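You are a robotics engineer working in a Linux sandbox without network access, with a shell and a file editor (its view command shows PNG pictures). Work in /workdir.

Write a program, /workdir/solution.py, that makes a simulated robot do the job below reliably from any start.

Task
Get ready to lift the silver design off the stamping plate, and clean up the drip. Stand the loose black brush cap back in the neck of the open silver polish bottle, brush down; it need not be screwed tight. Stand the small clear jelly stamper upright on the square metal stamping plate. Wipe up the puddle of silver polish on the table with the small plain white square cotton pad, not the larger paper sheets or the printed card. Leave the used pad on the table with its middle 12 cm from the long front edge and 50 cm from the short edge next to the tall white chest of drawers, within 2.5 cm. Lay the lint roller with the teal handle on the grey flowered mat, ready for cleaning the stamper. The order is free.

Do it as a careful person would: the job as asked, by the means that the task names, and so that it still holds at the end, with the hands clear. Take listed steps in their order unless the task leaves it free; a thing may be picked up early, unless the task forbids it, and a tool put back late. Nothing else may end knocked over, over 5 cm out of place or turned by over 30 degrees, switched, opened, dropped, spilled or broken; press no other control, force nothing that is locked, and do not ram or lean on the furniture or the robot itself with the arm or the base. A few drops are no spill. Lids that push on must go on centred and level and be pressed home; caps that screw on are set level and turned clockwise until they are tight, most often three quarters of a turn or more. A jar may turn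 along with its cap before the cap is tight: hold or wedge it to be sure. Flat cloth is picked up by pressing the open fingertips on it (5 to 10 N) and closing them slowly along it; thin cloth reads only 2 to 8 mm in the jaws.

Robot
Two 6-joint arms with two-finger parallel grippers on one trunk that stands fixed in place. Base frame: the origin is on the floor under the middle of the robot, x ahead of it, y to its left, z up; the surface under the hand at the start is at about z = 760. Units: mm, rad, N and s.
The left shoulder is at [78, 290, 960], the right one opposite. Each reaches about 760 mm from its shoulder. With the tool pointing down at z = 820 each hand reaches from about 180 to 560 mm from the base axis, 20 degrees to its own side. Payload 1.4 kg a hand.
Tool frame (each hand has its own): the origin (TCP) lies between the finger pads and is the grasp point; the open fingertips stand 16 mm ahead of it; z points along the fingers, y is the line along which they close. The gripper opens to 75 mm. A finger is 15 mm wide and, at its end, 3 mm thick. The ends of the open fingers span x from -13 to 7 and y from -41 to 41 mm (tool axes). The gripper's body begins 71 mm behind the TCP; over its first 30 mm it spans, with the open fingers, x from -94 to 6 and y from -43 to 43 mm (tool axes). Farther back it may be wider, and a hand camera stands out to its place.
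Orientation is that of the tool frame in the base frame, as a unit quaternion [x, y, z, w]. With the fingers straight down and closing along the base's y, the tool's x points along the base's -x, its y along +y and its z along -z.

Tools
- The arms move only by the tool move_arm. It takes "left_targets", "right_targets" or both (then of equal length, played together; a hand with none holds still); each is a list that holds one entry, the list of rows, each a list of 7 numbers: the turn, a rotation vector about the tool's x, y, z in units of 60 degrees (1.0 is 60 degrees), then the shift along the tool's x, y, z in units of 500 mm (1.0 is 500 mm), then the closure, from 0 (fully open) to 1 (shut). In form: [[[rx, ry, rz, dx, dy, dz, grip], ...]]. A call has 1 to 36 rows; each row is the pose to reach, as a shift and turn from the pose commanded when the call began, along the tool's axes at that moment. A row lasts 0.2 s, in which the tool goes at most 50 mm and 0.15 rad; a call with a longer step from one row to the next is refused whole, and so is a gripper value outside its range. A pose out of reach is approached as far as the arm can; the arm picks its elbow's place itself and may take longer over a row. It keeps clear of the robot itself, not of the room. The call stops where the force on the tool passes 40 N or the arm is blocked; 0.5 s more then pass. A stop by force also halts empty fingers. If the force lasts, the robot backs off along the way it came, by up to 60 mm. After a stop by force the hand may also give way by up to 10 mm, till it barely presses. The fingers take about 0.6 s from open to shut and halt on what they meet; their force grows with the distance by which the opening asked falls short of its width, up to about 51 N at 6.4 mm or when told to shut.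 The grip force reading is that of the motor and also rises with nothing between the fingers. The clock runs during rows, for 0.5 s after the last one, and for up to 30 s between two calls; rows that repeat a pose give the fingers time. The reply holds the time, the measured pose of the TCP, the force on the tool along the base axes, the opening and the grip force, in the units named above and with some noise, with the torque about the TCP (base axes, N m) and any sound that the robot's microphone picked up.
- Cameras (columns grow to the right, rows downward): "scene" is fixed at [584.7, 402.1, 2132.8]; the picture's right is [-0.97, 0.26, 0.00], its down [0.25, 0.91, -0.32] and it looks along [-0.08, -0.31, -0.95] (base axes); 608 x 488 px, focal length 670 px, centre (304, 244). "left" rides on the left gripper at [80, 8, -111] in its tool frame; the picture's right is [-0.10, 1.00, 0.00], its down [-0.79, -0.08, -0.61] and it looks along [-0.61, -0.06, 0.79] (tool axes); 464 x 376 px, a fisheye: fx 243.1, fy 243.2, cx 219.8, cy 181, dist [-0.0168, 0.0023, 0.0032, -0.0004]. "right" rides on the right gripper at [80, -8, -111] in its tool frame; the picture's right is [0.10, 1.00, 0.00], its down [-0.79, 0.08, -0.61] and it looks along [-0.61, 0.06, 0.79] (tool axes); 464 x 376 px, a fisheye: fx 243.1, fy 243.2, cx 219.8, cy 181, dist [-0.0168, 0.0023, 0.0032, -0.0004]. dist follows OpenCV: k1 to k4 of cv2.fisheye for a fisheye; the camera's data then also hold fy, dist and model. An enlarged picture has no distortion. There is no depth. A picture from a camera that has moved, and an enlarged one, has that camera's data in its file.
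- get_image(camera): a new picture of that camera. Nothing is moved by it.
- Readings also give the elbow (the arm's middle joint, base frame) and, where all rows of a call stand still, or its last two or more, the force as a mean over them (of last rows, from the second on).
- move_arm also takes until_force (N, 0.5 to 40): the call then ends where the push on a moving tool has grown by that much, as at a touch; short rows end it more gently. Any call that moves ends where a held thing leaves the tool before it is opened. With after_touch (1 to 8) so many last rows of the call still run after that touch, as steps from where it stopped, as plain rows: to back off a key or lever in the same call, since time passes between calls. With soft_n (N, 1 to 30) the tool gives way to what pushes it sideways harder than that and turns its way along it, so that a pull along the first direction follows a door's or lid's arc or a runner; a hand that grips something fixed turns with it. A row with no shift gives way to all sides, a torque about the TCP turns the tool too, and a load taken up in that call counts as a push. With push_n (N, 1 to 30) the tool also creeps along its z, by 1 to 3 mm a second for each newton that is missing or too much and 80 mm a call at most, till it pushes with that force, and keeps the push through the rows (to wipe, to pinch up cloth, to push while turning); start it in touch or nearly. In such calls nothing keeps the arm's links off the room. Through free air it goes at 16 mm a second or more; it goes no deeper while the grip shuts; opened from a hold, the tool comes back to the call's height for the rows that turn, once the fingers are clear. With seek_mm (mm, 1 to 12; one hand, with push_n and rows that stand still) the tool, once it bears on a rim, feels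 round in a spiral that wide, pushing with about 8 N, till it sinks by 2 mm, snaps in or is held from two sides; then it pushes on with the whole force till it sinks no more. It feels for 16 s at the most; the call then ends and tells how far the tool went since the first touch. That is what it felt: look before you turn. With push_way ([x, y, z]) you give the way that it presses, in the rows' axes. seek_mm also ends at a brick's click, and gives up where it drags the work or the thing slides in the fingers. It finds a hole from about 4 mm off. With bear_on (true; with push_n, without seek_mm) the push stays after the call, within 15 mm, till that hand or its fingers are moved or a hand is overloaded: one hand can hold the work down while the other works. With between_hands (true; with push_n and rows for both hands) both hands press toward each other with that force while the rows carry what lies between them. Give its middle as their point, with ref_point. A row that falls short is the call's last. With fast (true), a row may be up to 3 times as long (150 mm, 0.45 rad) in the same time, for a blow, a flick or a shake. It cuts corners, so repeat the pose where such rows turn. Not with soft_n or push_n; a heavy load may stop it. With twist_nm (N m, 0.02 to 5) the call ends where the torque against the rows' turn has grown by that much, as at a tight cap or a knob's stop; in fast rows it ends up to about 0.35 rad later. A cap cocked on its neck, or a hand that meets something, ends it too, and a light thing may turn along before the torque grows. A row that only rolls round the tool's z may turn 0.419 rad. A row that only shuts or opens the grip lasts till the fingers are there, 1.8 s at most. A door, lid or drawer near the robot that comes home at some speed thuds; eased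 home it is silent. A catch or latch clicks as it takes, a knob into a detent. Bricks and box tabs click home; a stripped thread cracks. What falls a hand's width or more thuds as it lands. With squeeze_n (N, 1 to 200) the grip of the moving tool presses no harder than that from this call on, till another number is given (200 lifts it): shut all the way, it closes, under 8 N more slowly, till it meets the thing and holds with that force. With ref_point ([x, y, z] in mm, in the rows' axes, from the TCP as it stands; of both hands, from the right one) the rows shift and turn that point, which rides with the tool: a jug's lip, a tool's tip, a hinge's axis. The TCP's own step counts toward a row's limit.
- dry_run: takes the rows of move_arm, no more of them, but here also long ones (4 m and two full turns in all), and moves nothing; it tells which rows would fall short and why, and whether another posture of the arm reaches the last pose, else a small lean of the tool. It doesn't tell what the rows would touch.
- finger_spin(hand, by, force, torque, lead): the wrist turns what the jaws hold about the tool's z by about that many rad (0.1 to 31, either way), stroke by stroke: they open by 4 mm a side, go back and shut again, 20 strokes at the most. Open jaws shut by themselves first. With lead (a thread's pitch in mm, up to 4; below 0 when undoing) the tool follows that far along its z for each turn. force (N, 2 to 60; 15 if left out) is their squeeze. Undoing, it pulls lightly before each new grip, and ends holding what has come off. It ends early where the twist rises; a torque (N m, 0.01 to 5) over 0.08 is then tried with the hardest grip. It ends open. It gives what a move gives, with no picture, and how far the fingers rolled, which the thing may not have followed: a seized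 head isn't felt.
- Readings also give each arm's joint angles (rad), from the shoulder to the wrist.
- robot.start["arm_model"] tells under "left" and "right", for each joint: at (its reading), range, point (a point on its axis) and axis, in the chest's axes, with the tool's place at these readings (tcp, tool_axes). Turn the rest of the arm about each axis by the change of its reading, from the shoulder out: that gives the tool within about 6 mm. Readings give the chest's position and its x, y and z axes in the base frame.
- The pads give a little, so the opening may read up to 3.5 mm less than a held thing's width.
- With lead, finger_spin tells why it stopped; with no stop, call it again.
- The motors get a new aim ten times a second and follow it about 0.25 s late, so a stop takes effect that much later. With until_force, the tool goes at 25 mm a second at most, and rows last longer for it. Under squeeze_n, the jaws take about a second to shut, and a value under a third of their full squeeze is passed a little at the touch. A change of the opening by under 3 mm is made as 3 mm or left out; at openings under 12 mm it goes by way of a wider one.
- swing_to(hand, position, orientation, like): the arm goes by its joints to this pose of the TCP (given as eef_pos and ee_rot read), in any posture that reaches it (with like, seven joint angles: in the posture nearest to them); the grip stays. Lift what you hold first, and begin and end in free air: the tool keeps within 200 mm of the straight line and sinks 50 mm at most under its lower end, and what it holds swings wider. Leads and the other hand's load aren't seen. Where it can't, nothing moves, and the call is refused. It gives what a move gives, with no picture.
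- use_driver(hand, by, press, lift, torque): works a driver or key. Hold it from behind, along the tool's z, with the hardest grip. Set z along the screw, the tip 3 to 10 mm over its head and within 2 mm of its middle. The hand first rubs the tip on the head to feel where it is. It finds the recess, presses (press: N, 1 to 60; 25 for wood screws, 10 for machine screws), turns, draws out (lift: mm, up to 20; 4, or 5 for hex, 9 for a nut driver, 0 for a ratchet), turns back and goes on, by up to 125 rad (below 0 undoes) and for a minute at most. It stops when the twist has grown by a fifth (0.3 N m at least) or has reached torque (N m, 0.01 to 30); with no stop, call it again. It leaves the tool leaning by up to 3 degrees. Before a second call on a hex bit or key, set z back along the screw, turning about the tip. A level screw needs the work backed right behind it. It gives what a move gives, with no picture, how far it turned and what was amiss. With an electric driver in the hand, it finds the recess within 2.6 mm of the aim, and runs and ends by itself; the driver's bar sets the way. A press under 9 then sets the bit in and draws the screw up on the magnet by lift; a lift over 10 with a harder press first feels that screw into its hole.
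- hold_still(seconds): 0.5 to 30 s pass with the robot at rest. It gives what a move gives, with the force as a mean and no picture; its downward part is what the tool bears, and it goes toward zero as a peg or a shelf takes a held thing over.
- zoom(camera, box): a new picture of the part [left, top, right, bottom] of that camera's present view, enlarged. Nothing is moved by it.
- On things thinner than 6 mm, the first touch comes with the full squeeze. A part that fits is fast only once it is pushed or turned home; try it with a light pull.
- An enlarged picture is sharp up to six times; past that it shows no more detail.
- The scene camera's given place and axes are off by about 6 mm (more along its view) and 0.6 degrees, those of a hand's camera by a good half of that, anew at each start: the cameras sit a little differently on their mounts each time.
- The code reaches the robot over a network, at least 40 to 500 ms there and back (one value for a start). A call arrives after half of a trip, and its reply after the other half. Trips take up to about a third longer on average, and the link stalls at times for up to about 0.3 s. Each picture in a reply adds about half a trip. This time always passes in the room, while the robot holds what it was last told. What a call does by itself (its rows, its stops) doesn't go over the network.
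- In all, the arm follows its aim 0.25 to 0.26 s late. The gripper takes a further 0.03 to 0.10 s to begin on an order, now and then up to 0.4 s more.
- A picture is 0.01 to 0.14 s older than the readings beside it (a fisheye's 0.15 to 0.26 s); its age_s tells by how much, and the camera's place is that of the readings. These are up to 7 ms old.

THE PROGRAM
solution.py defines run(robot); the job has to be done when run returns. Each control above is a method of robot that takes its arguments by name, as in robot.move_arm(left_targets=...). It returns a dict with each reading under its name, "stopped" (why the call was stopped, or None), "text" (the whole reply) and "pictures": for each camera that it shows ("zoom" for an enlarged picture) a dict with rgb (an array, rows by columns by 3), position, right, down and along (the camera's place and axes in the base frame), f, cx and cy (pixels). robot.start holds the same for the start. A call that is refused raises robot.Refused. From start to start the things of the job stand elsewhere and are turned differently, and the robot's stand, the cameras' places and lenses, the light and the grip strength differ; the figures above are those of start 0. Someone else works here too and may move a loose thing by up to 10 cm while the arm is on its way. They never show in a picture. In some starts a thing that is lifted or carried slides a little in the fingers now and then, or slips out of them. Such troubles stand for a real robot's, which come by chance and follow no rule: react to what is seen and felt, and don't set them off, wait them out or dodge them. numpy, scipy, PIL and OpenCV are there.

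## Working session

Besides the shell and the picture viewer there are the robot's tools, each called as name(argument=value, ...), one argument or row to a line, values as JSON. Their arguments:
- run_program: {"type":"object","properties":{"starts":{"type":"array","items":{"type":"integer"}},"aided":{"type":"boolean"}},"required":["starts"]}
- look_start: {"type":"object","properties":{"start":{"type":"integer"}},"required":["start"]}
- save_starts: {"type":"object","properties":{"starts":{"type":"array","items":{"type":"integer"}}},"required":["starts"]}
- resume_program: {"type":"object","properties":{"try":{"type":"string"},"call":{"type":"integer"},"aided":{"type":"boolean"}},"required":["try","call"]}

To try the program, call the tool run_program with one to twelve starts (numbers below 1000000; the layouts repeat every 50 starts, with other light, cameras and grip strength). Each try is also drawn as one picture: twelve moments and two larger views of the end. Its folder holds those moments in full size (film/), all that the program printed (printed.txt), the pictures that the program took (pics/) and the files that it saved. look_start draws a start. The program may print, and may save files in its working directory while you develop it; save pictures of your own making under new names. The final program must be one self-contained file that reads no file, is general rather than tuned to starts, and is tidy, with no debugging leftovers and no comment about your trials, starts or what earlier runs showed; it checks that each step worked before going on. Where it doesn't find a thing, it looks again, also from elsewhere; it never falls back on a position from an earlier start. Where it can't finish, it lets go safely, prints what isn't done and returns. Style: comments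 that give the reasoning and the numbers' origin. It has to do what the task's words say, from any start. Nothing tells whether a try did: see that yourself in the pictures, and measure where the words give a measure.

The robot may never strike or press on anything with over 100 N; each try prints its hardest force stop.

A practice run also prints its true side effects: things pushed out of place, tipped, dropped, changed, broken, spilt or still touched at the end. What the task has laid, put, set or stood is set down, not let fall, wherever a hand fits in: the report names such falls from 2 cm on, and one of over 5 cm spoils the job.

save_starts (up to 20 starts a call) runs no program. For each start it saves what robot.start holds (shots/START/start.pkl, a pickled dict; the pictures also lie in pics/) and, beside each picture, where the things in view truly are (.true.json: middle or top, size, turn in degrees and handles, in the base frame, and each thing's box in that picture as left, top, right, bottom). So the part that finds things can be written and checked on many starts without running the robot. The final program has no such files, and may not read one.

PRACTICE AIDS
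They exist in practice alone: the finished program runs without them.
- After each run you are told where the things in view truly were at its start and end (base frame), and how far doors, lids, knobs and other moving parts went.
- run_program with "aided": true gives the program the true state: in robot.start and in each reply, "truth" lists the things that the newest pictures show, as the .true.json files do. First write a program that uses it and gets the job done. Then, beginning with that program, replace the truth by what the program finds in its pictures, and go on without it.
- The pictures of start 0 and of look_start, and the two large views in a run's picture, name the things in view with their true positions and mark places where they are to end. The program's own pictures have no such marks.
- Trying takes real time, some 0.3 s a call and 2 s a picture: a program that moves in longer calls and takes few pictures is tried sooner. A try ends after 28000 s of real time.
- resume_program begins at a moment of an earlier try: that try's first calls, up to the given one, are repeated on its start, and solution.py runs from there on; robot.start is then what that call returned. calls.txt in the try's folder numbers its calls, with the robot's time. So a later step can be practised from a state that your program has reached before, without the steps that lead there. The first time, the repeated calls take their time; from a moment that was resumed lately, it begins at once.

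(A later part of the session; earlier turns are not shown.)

```bash
cd /workdir; ls; wc -l src/*; cat devrun.py; cat dev.py
```

```text
__pycache__
both.sh
capd.py
capviews.pkl
data.py
dev.py
devrun.py
ed.py
exp1.py
exp10.py
exp11.py
exp12.py
exp13.py
exp14.py
exp15.py
exp16.py
exp2.py
exp3.py
exp4.py
exp5.py
exp6.py
exp7.py
exp8.py
exp9.py
feas.py
kin0.py
lay.py
lib.py
loc0.py
ov.py
pics
runs
shots
show.py
side.py
solution.py
src
src_027
src_039
src_041
src_047
start0
t1.py
t10.py
t11.py
t12.py
t13.py
t14.py
t15.py
t16.py
t17.py
t18.py
t19.py
t2.py
t20.py
t21.py
t22.py
t23.py
t24.py
t25.py
t26.py
t27.py
t28.py
t29.py
t3.py
t30.py
t31.py
t32.py
t33.py
t34.py
t35.py
t36.py
t37.py
t38.py
t39.py
t4.py
t40.py
t41.py
t42.py
t43.py
t44.py
t45.py
t46.py
t47.py
t48.py
t49.py
t5.py
t50.py
t51.py
t52.py
t53.py
t54.py
t55.py
t56.py
t57.py
t58.py
t6.py
t60.py
t61.py
t62.py
t63.py
t64.py
t65.py
t66.py
t67.py
t68.py
t69.py
t7.py
t70.py
t71.py
t72.py
t73.py
t8.py
t9.py
tools.py
v
vis0.py
  312 src/a_core.py
  125 src/b_outline.py
  296 src/c_arm.py
   98 src/d_plan.py
  213 src/e_things.py
  141 src/f_survey.py
  422 src/g_errand.py
  327 src/h_job.py
 1934 total
"""development wrapper: the sources plus logging"""
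import sys,time,traceback; sys.path.insert(0,'/workdir')
import dev,numpy as np
M=dev.load();np.set_printoptions(precision=1,suppress=True,linewidth=200)
LOG=open('log.txt','w');ST={}
def log(*a): print(f"[{ST['r'].n if 'r' in ST else 0}]",*a,file=LOG,flush=True)
def wrap(owner,name,after=None,before=None):
    f=getattr(owner,name)
    def g(*a,**k):
        if before: before(*a,**k)
        r=f(*a,**k)
        if after: after(r,*a,**k)
        return r
    setattr(owner,name,g)
def fit_after(r,shape,view,x,reach,edges=None):
    if edges is None and view.C[2]<1500:
        log('   fit',shape.name,'moved',r[0][:2]-x[:2],np.degrees(r[0][2:]-x[2:]),f'score {r[1]:.2f} reach {reach} camz {view.C[2]:.0f}');dev.keep('fit',view,name=shape.name,x0=x,x=r[0],score=r[1],n=ST['r'].n,reach=reach)
wrap(M.Shape,'fit',fit_after)
def seek_before(S,shape,plan): pass
def survey_after(r,S,mat,left):
    c=mat.centre;log('SURVEY',' | '.join(f"{k.name[4:]} {np.r_[v[:2]-c[:2],np.degrees(v[2:])]}" for k,v in S.places.items()),'stands',len(S.stands),'puddles',[len(p) for p in S.puddles(S.wide)],'scores',ST.pop('sc',''))
    for v in mat.views: dev.keep('mat',v,centre=c,yaw=mat.yaw,n=ST['r'].n)
    dev.keep('wideplan',S.wide.view,n=ST['r'].n)
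wrap(M.Survey,'__init__',survey_after)
def find_after(r,shape,plan,count=8):
    if r: ST['sc']=ST.get('sc','')+f" {shape.name.split()[-1] if shape is not M.CAPPED else 'capped'} "+'/'.join(f'{s:.2f}' for x,s in [r[0]]+[q for q in r if np.linalg.norm(q[0][:2]-r[0][0][:2])>20][:1])
wrap(M.Shape,'find',find_after);wrap(M.Roller,'find',find_after)
def errand_after(r,e,arms,survey):
    R=M.compose(e.goal,e.grip)[1];log('ERRAND',e.SHAPE.name,e.arm.side,f'cost {e.cost:.1f} lean at place {np.degrees(np.arccos(-R[2,2])):.0f}','grip',e.grip[0],'goal',e.goal[0]-survey.mat.centre,f'{np.degrees(np.arctan2(e.goal[1][1,0],e.goal[1][0,0])):.0f}')
wrap(M.Errand,'__init__',errand_after)
wrap(M.PadSlide,'__init__',lambda r,e,*a:log('PADSLIDE',e.arm.side,f'cost {e.cost:.1f}',np.array(e.stops)))
def settle_before(a,*x): ST['n0']=ST['r'].n
wrap(M.Arm,'settle',lambda r,a,p,*x:log(f'  settle x{(ST["r"].n-ST["n0"])//3} z {p[2]:.0f}',a.pose()[0]-p),settle_before)
wrap(M.Arm,'approach',lambda r,a,p,R:log(f'  approach z {p[2]:.0f}',a.pose()[0]-p,f'{np.degrees(np.linalg.norm(M.rotvec(a.pose()[1]@R.T))):.1f}deg'))
wrap(M.Arm,'locate',lambda r,a:r is None and log('   no locate at',a.pose()[0]))
wrap(M.Arm,'find_fingers',lambda r,a:r or log('no fingers'))
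wrap(M.Arm,'jaws',lambda r,a,o,**k:log('  jaws',o,r))
wrap(M.Errand,'travel',lambda r,e,b:log('  travelled, height',round(e.arm.pose()[0][2]-M.compose(e.base,e.grip)[0][2]),'w',e.arm.width()))
def truth_of(e):
    T=[t for t in ST['r'].last.get('truth') or [] if 'centre' in t];c=e.survey.mat.centre;o=''
    for t in T:
        if t['name']=='flowered work mat': ST['off']=np.r_[c[:2]-t['centre'][:2],0]
    return {t['name']:t for t in sorted(T,key=lambda t:t['centre'][1])}
def grip_before(e,*o): ST['g']=e.grip
def grip_after(view,e,*o):
    p,R=ST['g'];q,Q=e.grip;a=M.rotvec(R.T@Q)[1];log('   grip slip',Q.T@(p-q),f'{np.degrees(a):.1f} q {ST.get("q",0):.2f} w {e.arm.width()}')
    dev.keep('grip',view,name=e.SHAPE.name,taken=ST['g'],grip=e.grip,mount=e.arm.mount,n=ST['r'].n,x=e.x,bottle=getattr(e,'bottle',None),truth=truth_of(e),pose=e.arm.pose())
wrap(M.Errand,'look_at_grip',grip_after,grip_before)
wrap(M,'search',lambda r,*a:ST.update(q=r[1]))
def cap_truth(e):
    T=truth_of(e)
    if 'polish brush cap' in T and 'silver stamping polish' in T:
        L=[t for t in ST['r'].last['truth'] if t['name']=='polish brush cap' and 'centre' in t];b=T['silver stamping polish'];c=min(L,key=lambda t:np.linalg.norm(np.subtract(t['centre'],b['centre'])))
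        return f"true {np.array(c['centre'])-[*b['centre'][:2],0]} tilt {c['tilt']} bottle {b['centre']}"
    return ''
def steer_after(r,e,s,h,*b):
    d=e.where(32)-e.where(31);log(f'  steer s {s:.0f} h {h:.0f} miss',r,f'tilt {np.degrees(np.arccos(-d[2])):.1f} | mid',e.where(30.5)+[0,0,808.5],cap_truth(e))
wrap(M.CapErrand,'steer',steer_after)
wrap(M.CapErrand,'hover',lambda r,e,s,*b:log(f' HOVER {s:.0f} after {(ST["r"].n-ST["n0"])//3} at',e.where(s),cap_truth(e)),settle_before)
wrap(M.CapErrand,'top_height',lambda r,e:log(f' TOP {r:.1f} q {ST["q"]:.2f}',cap_truth(e)))
wrap(M.PadSlide,'press',lambda r,e:log('  pressed',e.arm.pose()[0]-e.over(0)[0]))
wrap(M.PadSlide,'slide',lambda r,e,stop,w:log('  slid, pad off',e.x[:2]-stop,'hand off pad',e.arm.pose()[0]-e.over(0)[0],'F',e.arm.reply[e.arm.side+'_contact_force']))
wrap(M.PadSlide,'clings',lambda r,e,p:log('  clings',r,'lift',e.arm.camera().C-p.C))
def edge_after(r,views,start,out,half):
    log('  edge',start,out,r);views[0].C[2]<1500 and dev.keep('edge',views[0])
wrap(M,'table_edge',edge_after)
def goal_after(r,j):
    d=j.mat.local(M.at_height(r,761))-[-298,-250];log('PAD GOAL error',d);ST['goal']=d
wrap(M.Job,'find_pad_goal',lambda r,j:'goal' in ST or goal_after(r,j))
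M.Job.TRIES=2
M.print=lambda *a:(log(*a),print(*a))
def run(robot):
    robot=ST['r']=dev.Rec(robot);t=time.time()
    try: M.run(robot)
    except Exception: log(traceback.format_exc());print(traceback.format_exc()[-900:])
    print('calls',robot.n,'time',robot.last.get('time'),f'real {time.time()-t:.0f}s','goal err',ST.get('goal'))
"""development helpers: build, record and replay"""
import glob,pickle,os,json,numpy as np
from PIL import Image
def source(): return ''.join(open(f).read() for f in sorted(glob.glob('/workdir/src/*.py')))
def load():
    import types,sys
    open('/tmp/built_%d.py'%os.getpid(),'w').write(source())
    m=types.ModuleType('main');exec(compile(source(),'/tmp/built_%d.py'%os.getpid(),'exec'),m.__dict__);return m
def strip(r):
    r=dict(r);r['pictures']={k:{a:b for a,b in v.items() if a!='rgb'} for k,v in r.get('pictures',{}).items()};return r
class Rec:
    def __init__(s,robot):
        if 'scene' not in robot.start.get('pictures',{}) or 'left' not in robot.start['pictures']:
            st=dict(robot.hold_still(seconds=.5));st['pictures']={c:robot.get_image(camera=c)['pictures'][c] for c in ('scene','left','right')};robot.start=st
        s.r=robot;s.start=robot.start;s.Refused=robot.Refused;s.f=open('calls.pkl','wb');pickle.dump(('start',{},strip(robot.start)),s.f);s.n=0;s.last=robot.start
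    def __getattr__(s,name):
        def call(**kw):
            r=getattr(s.r,name)(**kw);s.n+=1;s.last=r;pickle.dump((name,kw,strip(r)),s.f);s.f.flush();return r
        return call
def calls(run):
    out=[];f=open(f'/workdir/runs/{run}/calls.pkl','rb')
    while True:
        try: out.append(pickle.load(f))
        except EOFError: return out
_idx={}
def index(run,C):
    if run not in _idx:
        fs=sorted((f for f in os.listdir(f'/workdir/runs/{run}/pics') if f.endswith('.png') and f[0].isdigit()),key=lambda f:int(f.split('_')[0]))
        nums=sorted({int(f.split('_')[0]) for f in fs})
        ns=[n for n,c in enumerate(C) if c[2]['pictures']]
        _idx[run]=dict(zip(ns,nums))
    return _idx[run]
def reply(run,n,C=None):
    C=C or calls(run);r=dict(C[n][2]);i=index(run,C)
    r['pictures']={k:dict(v,rgb=np.array(Image.open(f'/workdir/runs/{run}/pics/{i[n]:03d}_{k}.png').convert('RGB'))) for k,v in r['pictures'].items()};return r
def rgb(run,n,C=None): return list(reply(run,n,C)['pictures'].values())[0]['rgb']
class End(BaseException): pass
class Replay:
    class Refused(Exception): pass
    def __init__(s,run): s.run=run;s.C=calls(run);s.n=0;s.start=s.last=reply(run,0,s.C)
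    def __getattr__(s,name):
        def call(**kw):
            s.n+=1
            if s.n>=len(s.C) or s.C[s.n][0]!=name: raise End(s.n,name)
            s.last=reply(s.run,s.n,s.C);return s.last
        return call
def things(r):
    T={}
    for o in r['truth']:
        if o['name']=='polish brush cap' and 'polish brush cap' in T and o['tilt']<30: continue
        T[o['name']]=o
    return T
def keep(tag,view,**extra):
    with open('views.pkl','ab') as f: pickle.dump((tag,dict(view.__dict__),extra),f)
def views(run,M):
    out=[];f=open(f'/workdir/runs/{run}/views.pkl','rb')
    while True:
        try: t,d,e=pickle.load(f)
        except EOFError: return out
        v=M.View.__new__(M.View);v.__dict__.update(d);v.tag=t;v.extra=e;out.append(v)
```

```bash
cd /workdir; cat src/a_core.py src/b_outline.py src/c_arm.py
```

```text
import contextlib
import copy
import itertools

import cv2
import numpy as np
from scipy import ndimage
from scipy.optimize import least_squares
from scipy.spatial.transform import Rotation

# All lengths are mm, in the base frame. The things' sizes were measured in enlarged pictures.
TABLE_Z = 760.0
MAT_Z = 761.0
MAT_HALF = np.array([142.5, 210.0])
UP = np.array([0.0, 0.0, 1.0])


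class Trouble(Exception):
    """A step did not work out; the caller may look again and retry."""


def thrice(attempt):
    for _ in range(2):
        with contextlib.suppress(Trouble):
            return attempt()
    return attempt()


# ---------------------------------------------------------------- geometry

def turn(axis, angle):
    return Rotation.from_rotvec(np.multiply.outer(angle, np.eye(3)[axis])).as_matrix()


def heading(angle):
    return np.stack([np.cos(angle), np.sin(angle), np.zeros_like(angle)], -1)


def unit(v):
    return v / np.linalg.norm(v, axis=-1, keepdims=True)


def rotvec(R):
    return Rotation.from_matrix(R).as_rotvec()


def spin(v):
    return Rotation.from_rotvec(v).as_matrix()


def at_height(p, z):
    return np.array([p[0], p[1], z], float)


def combinations(*values):
    return [a.ravel() for a in np.meshgrid(*values, indexing="ij")]


def leaning(azimuth, lean):
    """Tool axes with the fingers leaning from straight down toward an azimuth, closing level."""
    return turn(2, azimuth) @ turn(1, np.pi - lean)


def grid(centre, half, step, yaw=0.0):
    """Points of a level rectangle; rows run along its own x, columns along its y."""
    x, y = (np.arange(-h, h + step / 2, step) for h in half)
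    R = turn(2, yaw)
    return centre + x[:, None, None] * R[:, 0] + y[None, :, None] * R[:, 1]


def corners(centre, half, yaw=0.0):
    signs = np.array([[1, 1], [1, -1], [-1, -1], [-1, 1]])
    return centre + (signs * half) @ turn(2, yaw)[:, :2].T


def grey(rgb):
    return cv2.cvtColor(rgb, cv2.COLOR_RGB2GRAY).astype(np.float32)


def peak(values):
    """Place of the largest value along the last axis, refined by a parabola, and that value."""
    k = np.clip(values.argmax(-1), 1, values.shape[-1] - 2)[..., None]
    a, b, c = (np.take_along_axis(values, k + i, -1)[..., 0] for i in (-1, 0, 1))
    return k[..., 0] + np.clip((c - a) / np.maximum(2 * (2 * b - a - c), 1e-9), -1, 1), b


# ---------------------------------------------------------------- cameras

class View:
    """A picture and the camera that took it."""

    def __init__(self, picture):
        self.rgb = picture["rgb"]
        self.C = np.array(picture["position"], float)
        u, _, vt = np.linalg.svd(np.stack([picture[k] for k in ("right", "down", "along")], 1))
        self.R = u @ vt
        self.f = np.array([picture["f"], picture.get("fy", picture["f"])])
        self.centre = np.array([picture["cx"], picture["cy"]]) - 0.5  # arrays index pixel middles
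        self.dist = picture["dist"] if picture.get("model") == "fisheye" else None
        self.size = np.array(self.rgb.shape[1::-1])

    def placed(self, C, R):
        other = copy.copy(self)
        other.C, other.R = C, R
        return other

    def nudged(self, v):
        return self.placed(self.C + v[3:6], self.R @ spin(v[:3]))

    def _stretch(self, angle):
        return np.polyval([*self.dist[::-1], 1.0], angle * angle)

    def pixels(self, points):
        d = (np.asarray(points, float) - self.C) @ self.R
        if self.dist is None:
            return d[..., :2] / np.maximum(d[..., 2:], 1e-3) * self.f + self.centre
        r = np.hypot(d[..., :1], d[..., 1:2]) + 1e-9
        angle = np.arctan2(r, d[..., 2:])
        return d[..., :2] / r * angle * self._stretch(angle) * self.f + self.centre

    def rays(self, pixels):
        n = (np.asarray(pixels, float) - self.centre) / self.f
        if self.dist is None:
            return unit(np.concatenate([n, np.ones_like(n[..., :1])], -1)) @ self.R.T
        angle = r = np.linalg.norm(n, axis=-1, keepdims=True) + 1e-9
        for _ in range(3):
            angle = r / self._stretch(angle)
        return np.concatenate([n / r * np.sin(angle), np.cos(angle)], -1) @ self.R.T

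    def hit(self, pixels, z):
        d = self.rays(pixels)
        return self.C + d * (z - self.C[2]) / np.minimum(d[..., 2:], -1e-3)

    def inset(self, points):
        """How many pixels inside the picture's frame the points fall."""
        uv = self.pixels(points)
        return np.minimum(uv, self.size - 1 - uv).min(-1)

    def sample(self, points, image=None):
        uv = self.pixels(points).astype(np.float32)
        return cv2.remap(self.rgb if image is None else image, uv, None, cv2.INTER_LINEAR,
                         borderMode=cv2.BORDER_REPLICATE)


def mosaic(views, points):
    """Colours of a 2-D array of points, blended from overlapping views; black where unseen."""
    total = np.zeros(points.shape, np.float32)
    weight = np.zeros(points.shape[:2] + (1,), np.float32)
    for view in views:
        w = np.clip(view.inset(points), 0, 30)[..., None]
        if w.any():
            total += view.sample(points) * w
            weight += w
    return total / np.maximum(weight, 1e-6)


class SceneCamera:
    """The fixed camera. Its given place is only approximate, until the mat has refined it."""

    def __init__(self, robot):
        self.robot = robot
        self.view = View(robot.start["pictures"]["scene"])

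    def picture(self):
        picture = self.robot.get_image(camera="scene")["pictures"]["scene"]
        return View(picture).placed(self.view.C, self.view.R)

    def cover(self, outline, step):
        """Enlarged pictures that together show a convex outline at about step mm a pixel."""
        view = self.view
        uv = view.pixels(outline)
        depth = (outline.mean(0) - view.C) @ view.R[:, 2]
        size = view.size * np.clip(step * view.f[0] / depth, 1 / 6, 1)
        low = np.clip(uv.min(0), 0, view.size - size)
        high = np.clip(uv.max(0) - size, low, view.size - size)
        counts = np.ceil((high - low) / (0.95 * size)).astype(int) + 1
        views = []
        for u, v in zip(*combinations(*(np.linspace(*a) for a in zip(low, high, counts)))):
            box = np.float32([u, v] + size * np.array([[0, 0], [1, 0], [1, 1], [0, 1]]))
            if cv2.intersectConvexConvex(box, np.float32(uv))[0] > 1:
                reply = self.robot.zoom(camera="scene", box=box[[0, 2]].ravel().tolist())
                views.append(View(reply["pictures"]["zoom"]).placed(view.C, view.R))
        return views


class Mat:
    """The flowered mat: a sharp top view of it is the map by which the hands find their place."""

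    STEP = 0.4

    def __init__(self, scene):
        self.scene, self._rays = scene, {}
        self.refresh(trust=1.0)

    def outline(self, margin=0.0):
        return corners(self.centre, MAT_HALF + margin, self.yaw)

    def local(self, points):
        return ((points - self.centre) @ turn(2, self.yaw))[..., :2]

    def refresh(self, trust=1e4):
        """Finds the mat and maps it. Only the first time may that move the scene camera's place."""
        self._find_roughly()
        self._fit_edges(self.scene.cover(self.outline(30), self.STEP), trust)
        self.points = grid(self.centre, MAT_HALF + 25, self.STEP, self.yaw)
        self.rgb = mosaic(self.views, self.points)
        self.grey = grey(self.rgb)
        seen = ndimage.minimum_filter(self.grey, 9) > 0
        self._soft = cv2.GaussianBlur(self.grey, (0, 0), 1.2) * seen

    def _find_roughly(self):
        """The rectangle of the mat's size that is darker inside than outside on all four sides."""
        view, step, best = self.scene.picture(), 4.0, (0.0,)
        nx, ny = np.round(MAT_HALF / step).astype(int)
        for yaw in np.radians(np.arange(-30, 31, 1.5)):
            points = grid(np.array([620.0, 0.0, MAT_Z]), (360, 520), step, yaw)
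            shade = np.log(grey(view.sample(points)) + 5)
            score = 0.0
            for axis, half, length in ((0, nx, ny), (1, ny, nx)):
                rise = np.roll(shade, -2, axis) - np.roll(shade, 2, axis)
                for side in (1, -1):
                    edge = ndimage.uniform_filter1d(np.clip(side * rise, -0.4, 0.4), 2 * length, 1 - axis)
                    score = score + np.roll(edge, -side * half, axis) / 4
            k = np.unravel_index(score.argmax(), score.shape)
            best = max(best, (score[k], yaw, points[k]), key=lambda b: b[0])
        if best[0] < 0.12:
            raise Trouble("the mat is not in sight")
        _, self.yaw, self.centre = best

    def _fit_edges(self, views, trust):
        """Four straight edges of known length fix the camera's height and lean over the table."""
        given, centre, yaw = self.scene.view, self.centre, self.yaw
        v = np.zeros(9)

        def errors(v, edges):
            camera, R = given.nudged(v), turn(2, yaw + v[8])
            off = [((camera.hit(uv, MAT_Z) - centre - [v[6], v[7], 0]) @ R)[:, axis] - place
                   for axis, place, uv in edges]
            return np.concatenate(off + [trust * v[:3] / 0.06, trust * v[3:6] / 50])

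        for reach in (12, 3, 1.5):
            edges, camera = [], given.nudged(v)
            self.views = [view.placed(camera.C, camera.R) for view in views]
            for axis, side in ((0, 1), (0, -1), (1, 1), (1, -1)):
                along = np.arange(20 - MAT_HALF[1 - axis], MAT_HALF[1 - axis] - 20, 3.0)
                out = side * turn(2, self.yaw)[:, axis]
                line = self.centre + MAT_HALF[axis] * out + along[:, None] * turn(2, self.yaw)[:, 1 - axis]
                shade = grey(mosaic(self.views, line[:, None] + np.arange(-reach, reach, 0.2)[:, None] * out))
                k, rise = peak(ndimage.gaussian_filter1d(shade, 2, axis=1, order=1))
                good = (rise > 2) & (shade.min(1) > 0)
                found = line + (0.2 * k - reach)[:, None] * out
                edges.append((axis, side * MAT_HALF[axis], camera.pixels(found[good])))
            fit = least_squares(errors, v, args=(edges,), loss="cauchy", f_scale=reach / 10,
                                x_scale=[0.001] * 3 + [1] * 5 + [0.001])
            v = fit.x
            self.centre, self.yaw = centre + [v[6], v[7], 0], yaw + v[8]
        if (np.abs(fit.fun) < 0.3).sum() < 150:
            raise Trouble("the mat's edges are not clear")
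        self.scene.view = camera = given.nudged(v)
        self.views = [view.placed(camera.C, camera.R) for view in views]

    def _expected(self, view):
        """The map as a camera would see it, and where it is known."""
        key = (*view.f, *view.centre)
        if key not in self._rays:
            u, v = ((np.arange(2 * n) + 0.5) / 2 - 0.5 for n in view.size)
            self._rays[key] = (view.rays(np.stack(np.meshgrid(u, v), -1)) @ view.R).astype(np.float32)
        d = self._rays[key] @ (view.R.T @ turn(2, self.yaw)).astype(np.float32)
        start = self.local(view.C) - self.local(self.points[0, 0])
        place = (start + d[..., :2] * ((MAT_Z - view.C[2]) / np.minimum(d[..., 2:], -1e-3))) / self.STEP
        image = cv2.remap(self._soft, place[..., ::-1].astype(np.float32), None, cv2.INTER_LINEAR)
        image, known = (cv2.resize(a, tuple(view.size), interpolation=cv2.INTER_AREA)
                        for a in (image, np.float32(image > 0)))
        return image, known > 0.99

    def _matches(self, view, shade, reach, half):
        """Map points and the pixels at which the patches round them are really seen."""
        expected, known = self._expected(view)
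        known = ndimage.minimum_filter(known, 2 * half + 1, mode="constant")
        padded = cv2.copyMakeBorder(shade, *[reach] * 4, cv2.BORDER_REPLICATE)
        pairs = []
        for y, x in np.argwhere(known[::half, ::half]) * half:
            patch = expected[y - half:y + half + 1, x - half:x + half + 1]
            if patch.std() < 8:
                continue
            window = padded[y - half:y + half + 1 + 2 * reach, x - half:x + half + 1 + 2 * reach]
            fit = cv2.matchTemplate(window, patch, cv2.TM_CCOEFF_NORMED)
            _, best, _, (i, j) = cv2.minMaxLoc(fit)
            if best > 0.65 and 0 < min(i, j) and max(i, j) < 2 * reach:
                pairs.append((x, y, x + peak(fit[j])[0] - reach, y + peak(fit[:, i])[0] - reach))
        pairs = np.array(pairs, float).reshape(-1, 4)
        return view.hit(pairs[:, :2], MAT_Z), pairs[:, 2:]

    def locate(self, view, reach):
        """A hand camera's true place, searched within reach pixels; None if the match is poor."""
        shade, v = grey(view.rgb), np.zeros(6)

        def errors(v, points, seen):
            return np.concatenate([(view.nudged(v).pixels(points) - seen).ravel(), v[:3] * 2, v[3:] / 30])

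        for reach, half in ((reach, 14), (6, 10), (3, 8), (3, 8), (3, 8)):
            found, before = self._matches(view.nudged(v), shade, reach, half), v
            if len(found[0]) < 12:
                return None
            for scale in (reach / 3, reach / 10):
                fit = least_squares(errors, v, args=found, loss="cauchy", f_scale=scale,
                                    x_scale=[0.005] * 3 + [1] * 3)
                v = fit.x
            if reach == 3 and np.abs(v - before)[3:].max() < 0.3:
                break
        good = np.linalg.norm(fit.fun[:-6].reshape(-1, 2), axis=1) < 0.6
        return view.nudged(v) if good.sum() >= 45 and good.mean() > 0.6 else None


# ---------------------------------------------------------------- outlines

class Edges:
    """The edges of a view, faint and strong alike, against which outlines are scored."""

    def __init__(self, view, blur):
        self.view = view
        shade = cv2.GaussianBlur(np.log(view.rgb.astype(np.float32) + 12), (0, 0), blur)
        gy, gx = np.gradient(shade * blur, axis=(0, 1))
        field = np.dstack([(gx * gx - gy * gy).mean(2), (2 * gx * gy).mean(2)])  # doubled angles
        energy = cv2.GaussianBlur((gx * gx + gy * gy).mean(2), (0, 0), 2 * blur)
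        self.seen = seen = ndimage.minimum_filter(view.rgb.max(2), int(6 * blur)) > 0
        grain = 4 * np.percentile(energy[seen], 15) if seen.any() else 1.0
        self.field = field * (seen / (2 * energy + grain + 1e-4))[..., None].astype(np.float32)

    def along(self, line):
        """For lines (..., points, 3): about 1 where a piece follows an edge, -1 across one."""
        uv = self.view.pixels(line).astype(np.float32)
        t = unit(uv[..., 1:, :] - uv[..., :-1, :] + np.float32(1e-6))
        middle = (uv[..., 1:, :] + uv[..., :-1, :]) / 2
        field = lookup(self.field, middle)
        return (t[..., 1] ** 2 - t[..., 0] ** 2) * field[..., 0] - 2 * t[..., 0] * t[..., 1] * field[..., 1]

    def score(self, lines):
        return np.concatenate([self.along(line) for line in lines], -1).mean(-1)


def lookup(image, uv):
    """Values of an image at any number of places; zero outside of it."""
    flat = uv.reshape(-1, 2).astype(np.float32)
< truncated lines 345-424 >
...  return (self.view.C[2] - self.z) / (self.view.C[2] - z)

    def scan(self, lines):
        """Scores at every place for an outline that is given round the origin, at about one height."""
        z = np.concatenate(lines)[:, 2].mean()
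        ends = [polyline(line[:, 1::-1], 8) * self.zoom(z) / self.step for line in lines]
        t = unit(np.concatenate([np.diff(e, axis=0) for e in ends]) + 1e-9)
        uv = np.round(np.concatenate([(e[1:] + e[:-1]) / 2 for e in ends])).astype(int)
        half, total = np.abs(uv).max(), 0
        for channel, weight in enumerate((t[:, 1] ** 2 - t[:, 0] ** 2, -2 * t[:, 0] * t[:, 1])):
            kernel = np.zeros((2 * half + 1,) * 2, np.float32)
            np.add.at(kernel, (uv[:, 1] + half, uv[:, 0] + half), weight / len(uv))
            total = total + cv2.filter2D(self.field[..., channel], -1, kernel, borderType=cv2.BORDER_CONSTANT)
        return self.overhead(total, z)


# ---------------------------------------------------------------- arms

# Joint ranges and link lengths as robot.start["arm_model"] gives them (its third joint is fixed).
LOW = np.array([-2.583, -1.536, 0.035, -1.536, 0.035, -2.059])
HIGH = np.array([3.019, 2.059, 3.054, 1.536, 3.107, 2.059])
UPPER_ARM, FOREARM, FOREARM_BEND = 264.0, np.hypot(60, 245), np.arctan2(60, 245)
WRIST_TO_TCP = np.array([44.0, 0.0, 166.3])
OPEN = 75.0
# A finger's outline as its camera sees it, in tool axes, with y counted from the pad.
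FINGER = np.array([(-29, 0, -14), (-20.5, 0, 0), (-8, 0, 15.5), (6.5, 0, 15.5), (6.5, 1.9, 15.8), (6.5, 2.3, 15.2),
                   (6.5, 4.3, 4), (6.5, 6.4, -8), (6.5, 7.8, -16)])


class Arm:
    """One arm. Poses given to it and by it are true ones, as the hand camera sees them on the mat.

    The readings differ from the truth mostly by a fixed offset of each joint. These offsets are
    fitted to all sightings so far; what is left of the last sighting is applied near to it.
    """

    # Expected sizes of: joint offsets, the shoulder's place, the links' sag.
    PRIOR = np.array([0.04] * 6 + [8.0] * 3 + [0.015] * 2)

    def __init__(self, robot, side):
        self.robot, self.side = robot, side
        self.sign = 1.0 if side == "right" else -1.0
        self.shoulder = np.array([60.0, -300.0 * self.sign, 960.0])
        self.reply = robot.start
        self.anchor()
        self.closure = 0.0
        self.mat = None
        self.errors = np.zeros(len(self.PRIOR))
        self.sightings = []
        self.rest = None
        self.lens = View(robot.start["pictures"][side])
        p, R = self.reading()
        self.mount = R.T @ (self.lens.C - p), R.T @ self.lens.R

    # -- readings and kinematics

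    def reading(self):
        return (np.array(self.reply[self.side + "_eef_pos"], float),
                Rotation.from_quat(self.reply[self.side + "_ee_rot"]).as_matrix())

    def joints(self):
        return np.delete(self.reply[self.side + "_joint angles"], 2)

    def width(self):
        return self.reply[self.side + "_width"]

    def links(self, q):
        """Shoulder, elbow, both wrist points, and the tool's place and axes, for joint angles."""
        R = turn(2, self.sign * q[..., 0])
        points = [self.shoulder + R @ [20.0, 0, 0]]
        for joint, link in ((1, [0, 0, UPPER_ARM]), (2, [-60.0, 0, 245]), (3, [0, 0, 74.0])):
            R = R @ turn(1, q[..., joint])
            points.append(points[-1] + R @ link)
        R = R @ turn(0, self.sign * (q[..., 4] - np.pi / 2)) @ turn(2, self.sign * q[..., 5])
        return (*points, points[-1] + R @ WRIST_TO_TCP, R)

    def forward(self, q):
        return self.links(q)[4:]

    def inverse(self, p, R):
        """Joint angles (elbow up) for tool poses, and by how much the arm could stretch farther."""
        x, z = R[..., 0], R[..., 2]
        wrist = p - R @ WRIST_TO_TCP - self.shoulder
        azimuth = np.arctan2(wrist[..., 1], wrist[..., 0])
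        out, side = heading(azimuth), heading(azimuth + np.pi / 2)
        pitch = np.arctan2((z * out).sum(-1), z[..., 2]) % (2 * np.pi)
        r = (wrist * out).sum(-1) - 20 - 74 * np.sin(pitch)
        h = wrist[..., 2] - 74 * np.cos(pitch)
        span = np.hypot(r, h)
        bend = np.arccos(np.clip((span ** 2 - UPPER_ARM ** 2 - FOREARM ** 2) / (2 * UPPER_ARM * FOREARM), -1, 1))
        lift = np.arctan2(r, h) - np.arctan2(FOREARM * np.sin(bend), UPPER_ARM + FOREARM * np.cos(bend))
        x0 = np.cos(pitch)[..., None] * out - np.sin(pitch)[..., None] * UP
        roll = np.arctan2((x * np.cross(z, x0)).sum(-1), (x * x0).sum(-1))
        yaw = -np.arcsin(np.clip((z * side).sum(-1), -1, 1))
        elbow = bend + FOREARM_BEND
        q = [self.sign * azimuth, lift, elbow, pitch - lift - elbow, np.pi / 2 + self.sign * yaw, self.sign * roll]
        return np.stack(q, -1), UPPER_ARM + FOREARM - span

    def _offsets(self, q, errors):
        sag = np.zeros_like(q)
        forearm = np.sin(q[..., 1] + q[..., 2] - FOREARM_BEND)
        sag[..., 1] = errors[9] * (np.sin(q[..., 1]) + forearm / 2)
        sag[..., 2] = errors[10] * forearm
        return errors[:6] + sag

    def _modelled(self, q, errors):
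        p, R = self.forward(q + self._offsets(q, errors))
        return p + errors[6:9], R

    def _leftover(self, q):
        if self.rest is None:
            return np.zeros(6)
        near, rest = self.rest
        return np.exp(-np.sum((q - near) ** 2, -1) / 0.25)[..., None] * rest

    def true_pose(self, q):
        p, R = self._modelled(q, self.errors)
        rest = self._leftover(q)
        return p + rest[..., :3], spin(rest[..., 3:]) @ R

    def pose(self):
        return self.true_pose(self.joints())

    def solve(self, p, R):
        """The joint readings at which the tool truly has a pose, and the reach to spare."""
        p = p - self.errors[6:9]
        q, _ = self.inverse(p, R)
        rest = self._leftover(q - self._offsets(q, self.errors))
        q, spare = self.inverse(p - rest[..., :3], spin(-rest[..., 3:]) @ R)
        q = q - self._offsets(q, self.errors)
        bend = q[..., 2] - FOREARM_BEND  # the controller, too, must take the elbow for bent
        return q, np.minimum(spare, (UPPER_ARM + FOREARM) * bend * np.abs(bend) / 8)

    # -- the hand camera

    def _camera(self, p, R):
        return p + R @ self.mount[0], R @ self.mount[1]

    def find_fingers(self):
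        """Corrects the camera's place on the hand by the outlines of the open fingers."""
        p, R = self.pose()
        view = self.enlarged(p + np.array([[6, 39, 15], [6, -39, 15]]) @ R.T, 14).placed(*self.mount)
        finger = polyline(FINGER, 4) + [0, self.width() / 2, 0]
        offset = np.zeros(3)
        for blur, reach, step, halvings in ((3, 12, 1, 0), (1.2, 1, 0.25, 1)):
            edges = Edges(view, blur)
            offset, score = search(lambda v: edges.score([v[:, None] + finger * [1, s, 1] for s in (1, -1)]),
                                   offset, [reach] * 3, [step] * 3, halvings)
        if score > 0.55:
            self.mount = self.mount[0] - offset, self.mount[1]
        return score > 0.55

    def camera(self):
        return self.lens.placed(*self._camera(*self.pose()))

    def picture(self):
        picture = self.robot.get_image(camera=self.side)["pictures"][self.side]
        return View(picture).placed(*self._camera(*self.pose()))

    def enlarged(self, points, margin=8):
        """An enlarged picture of the part of the view that holds the points."""
        camera = self.camera()
        uv = camera.pixels(points)
        half = max((np.ptp(uv, axis=0) / 2).max() + margin, 40)
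        middle = (uv.min(0) + uv.max(0)) / 2
        box = np.concatenate([np.maximum(middle - half, 0), np.minimum(middle + half, camera.size)])
        if (box[2:] - box[:2]).min() < 20:
            raise Trouble("the place to look at is out of the hand camera's view")
        view = View(self.robot.zoom(camera=self.side, box=box.tolist())["pictures"]["zoom"])
        return view.placed(camera.C, camera.R)

    def locate(self):
        """Finds the hand's true pose over the mat. Returns the picture, or None if it did not."""
        self.reply = self.robot.hold_still(seconds=0.5)
        picture = self.picture()
        view = self.mat.locate(picture, 12) if self.sightings else None
        view = view or self.mat.locate(picture, 36)  # 6 degrees and 20 mm at the worst
        if view is None:
            return None
        q = self.joints()
        self.sightings = [s for s in self.sightings if np.abs(s[0] - q).max() > 0.04] + [(q, view.C, view.R)]
        qs, Cs, Rs = map(np.array, zip(*self.sightings))

        def misses(errors):  # the joints' play is about 1.5 mm and 0.3 degrees
            C, R = self._camera(*self._modelled(qs, errors))
            turns = rotvec(R @ Rs.transpose(0, 2, 1))
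            return np.concatenate([(C - Cs).ravel() / 1.5, turns.ravel() / 0.005, errors / self.PRIOR])

        self.errors = least_squares(misses, self.errors, x_scale=self.PRIOR, loss="soft_l1", f_scale=2).x
        R = view.R @ self.mount[1].T
        p_model, R_model = self._modelled(q, self.errors)
        self.rest = q, np.concatenate([view.C - R @ self.mount[0] - p_model, rotvec(R @ R_model.T)])
        return view

    # -- motion

    def anchor(self):
        """Counts the aim, which the readings do not tell, from where the arm now rests."""
        self.aim = self.forward(self.joints())

    def play(self, poses, opening=None, **options):
        """Sends poses (as the readings count them), a row each."""
        if opening is not None:
            self.closure = float(np.clip(1 - opening / OPEN, 0, 1))
        for first in range(0, len(poses), 36):
            p0, R0 = self.aim
            part = poses[first:first + 36]
            rows = [[*(rotvec(R0.T @ R) / (np.pi / 3)), *(R0.T @ (p - p0) / 500), self.closure] for p, R in part]
            self.reply = self.robot.move_arm(**{self.side + "_targets": [np.array(rows).tolist()]}, **options)
            self.aim = part[-1]
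            if self.reply["stopped"] or "out of reach" in self.reply["text"]:
                self.anchor()
                raise Trouble(f"the {self.side} arm was stopped: {self.reply['stopped'] or 'out of reach'}")

    @staticmethod
    def feasible(stations):
        return np.clip(stations, np.maximum(LOW + 0.005, [-9, -9, FOREARM_BEND + 0.08, -9, -9, -9]), HIGH - 0.005)

    def rows(self, stations, step):
        """Poses along straight lines in joint space, from the present aim through the stations."""
        poses, q0 = [], self.inverse(*self.aim)[0]
        for q1 in stations:
            p, R = self.forward(np.linspace(q0, q1, 21))
            longest = max(np.linalg.norm(np.diff(p, axis=0), axis=1).max() / step,
                          np.linalg.norm(rotvec(R[1:] @ R[:-1].transpose(0, 2, 1)), axis=1).max() / 0.13)
            count = max(1, int(np.ceil(20 * longest)))
            poses += zip(*self.forward(np.linspace(q0, q1, count + 1)[1:]))
            q0 = q1
        return poses

    def swing(self, stations, step=40, opening=None):
        """A move through free air that ends with a dying wiggle.

        The wiggle frees the joints of their friction's lag (up to 10 mm), so that the arm rests
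        where it is aimed.
        """
        stations, wiggle = self.feasible(stations), np.array([1, 1, -1, 1.5, 1.5, 1.5]) * 0.014
        ending = [np.clip(stations[-1] + a * wiggle, LOW, HIGH) for a in (1, -0.8, 0.6, -0.4, 0.2, 0)]
        self.play(self.rows(stations, step) + [self.forward(q) for q in ending], opening)
        self.anchor()

    def glide(self, stops, step=2.5, R=None, **options):
        """Goes through true places near by, at step mm a row, and turns to R if that is far off.

        The aim keeps the lead that it has on the tool, so the joints' friction costs nothing as long
        as they keep their direction. A turn reverses some of them, and spoils the place by 2 mm.
        """
        p, axes = self.pose()
        turning = rotvec((axes if R is None else R) @ axes.T)
        turning *= np.linalg.norm(turning) > 0.035
        path = np.vstack([p, stops])
        lengths = np.linalg.norm(np.diff(path, axis=0, prepend=path[:1]), axis=1).cumsum()
        parts = np.linspace(0, 1, int(max(lengths[-1] / step, np.linalg.norm(turning) / 0.03)) + 2)
        points = np.stack([np.interp(parts * lengths[-1], lengths, c) for c in path.T], 1)
        q, _ = self.solve(points, spin(parts[:, None] * turning) @ axes)
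        self.play(list(zip(*self.forward(self.feasible(self.inverse(*self.aim)[0] + q[1:] - q[0])))), **options)

    def approach(self, p, R):
        self.glide(p, R=R)
        self.locate()

    def nudge(self, target, point=np.zeros(3)):
        """Takes a point of the tool (in its axes) to a place near by; returns how it is seen to miss.

        Only the base, the shoulder and the wrist's pitch move, which hardly turns the tool. The
        elbow's friction would swallow 2 degrees at each change of direction.
        """
        steps = np.eye(6)[[0, 1, 3]]
        p, R = self.true_pose(self.joints() + 1e-3 * np.vstack([np.zeros(6), steps]))
        places = p + R @ point
        change = 1e-3 * np.linalg.solve((places[1:] - places[0]).T, target - places[0]) @ steps
        self.play(self.rows([self.feasible(self.inverse(*self.aim)[0] + change)], 2.5))
        self.locate()
        p, R = self.pose()
        return p + R @ point - target

    def settle(self, p, within, tries=3):
        """Nudges the hand to a place, till it is seen within so many mm of it, level and in height."""
        for _ in range(tries):
            miss = self.nudge(p)
            if np.linalg.norm(miss[:2]) < within[0] and abs(miss[2]) < within[1]:
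                return
        if np.linalg.norm(miss) > 7:
            raise Trouble(f"the {self.side} hand does not get to where it is sent")

    def rise(self, height):
        """The aim goes 8 mm farther than the tool is to, for the play of the joints as they reverse."""
        p = self.pose()[0]
        self.glide([raised(self, p, h) + 8 * UP for h in (10, height)], 6)

    def withdraw(self):
        """Goes up, as far as it can reach, and parks."""
        p, R = self.pose()
        with contextlib.suppress(Trouble):
            self.rise(50)
        with contextlib.suppress(Trouble):
            self.swing([self.solve(raised(self, p, 130), R)[0]])
        self.park()

    def jaws(self, opening, **options):
        self.play([self.aim] * 3, opening, **options)
        return self.width()

    def aside(self, x, y, azimuth):
        """Joint angles for a place high over the arm's own side of the table, fingers down."""
        return self.inverse(np.array([x, -y * self.sign, 1005.0]), leaning(-azimuth * self.sign, 0.0))[0]

    def park(self):
        """Goes where the arm hides nothing from the scene camera."""
        self.swing([self.aside(300, 400, 0.5), self.aside(130, 490, 1.22)])
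```

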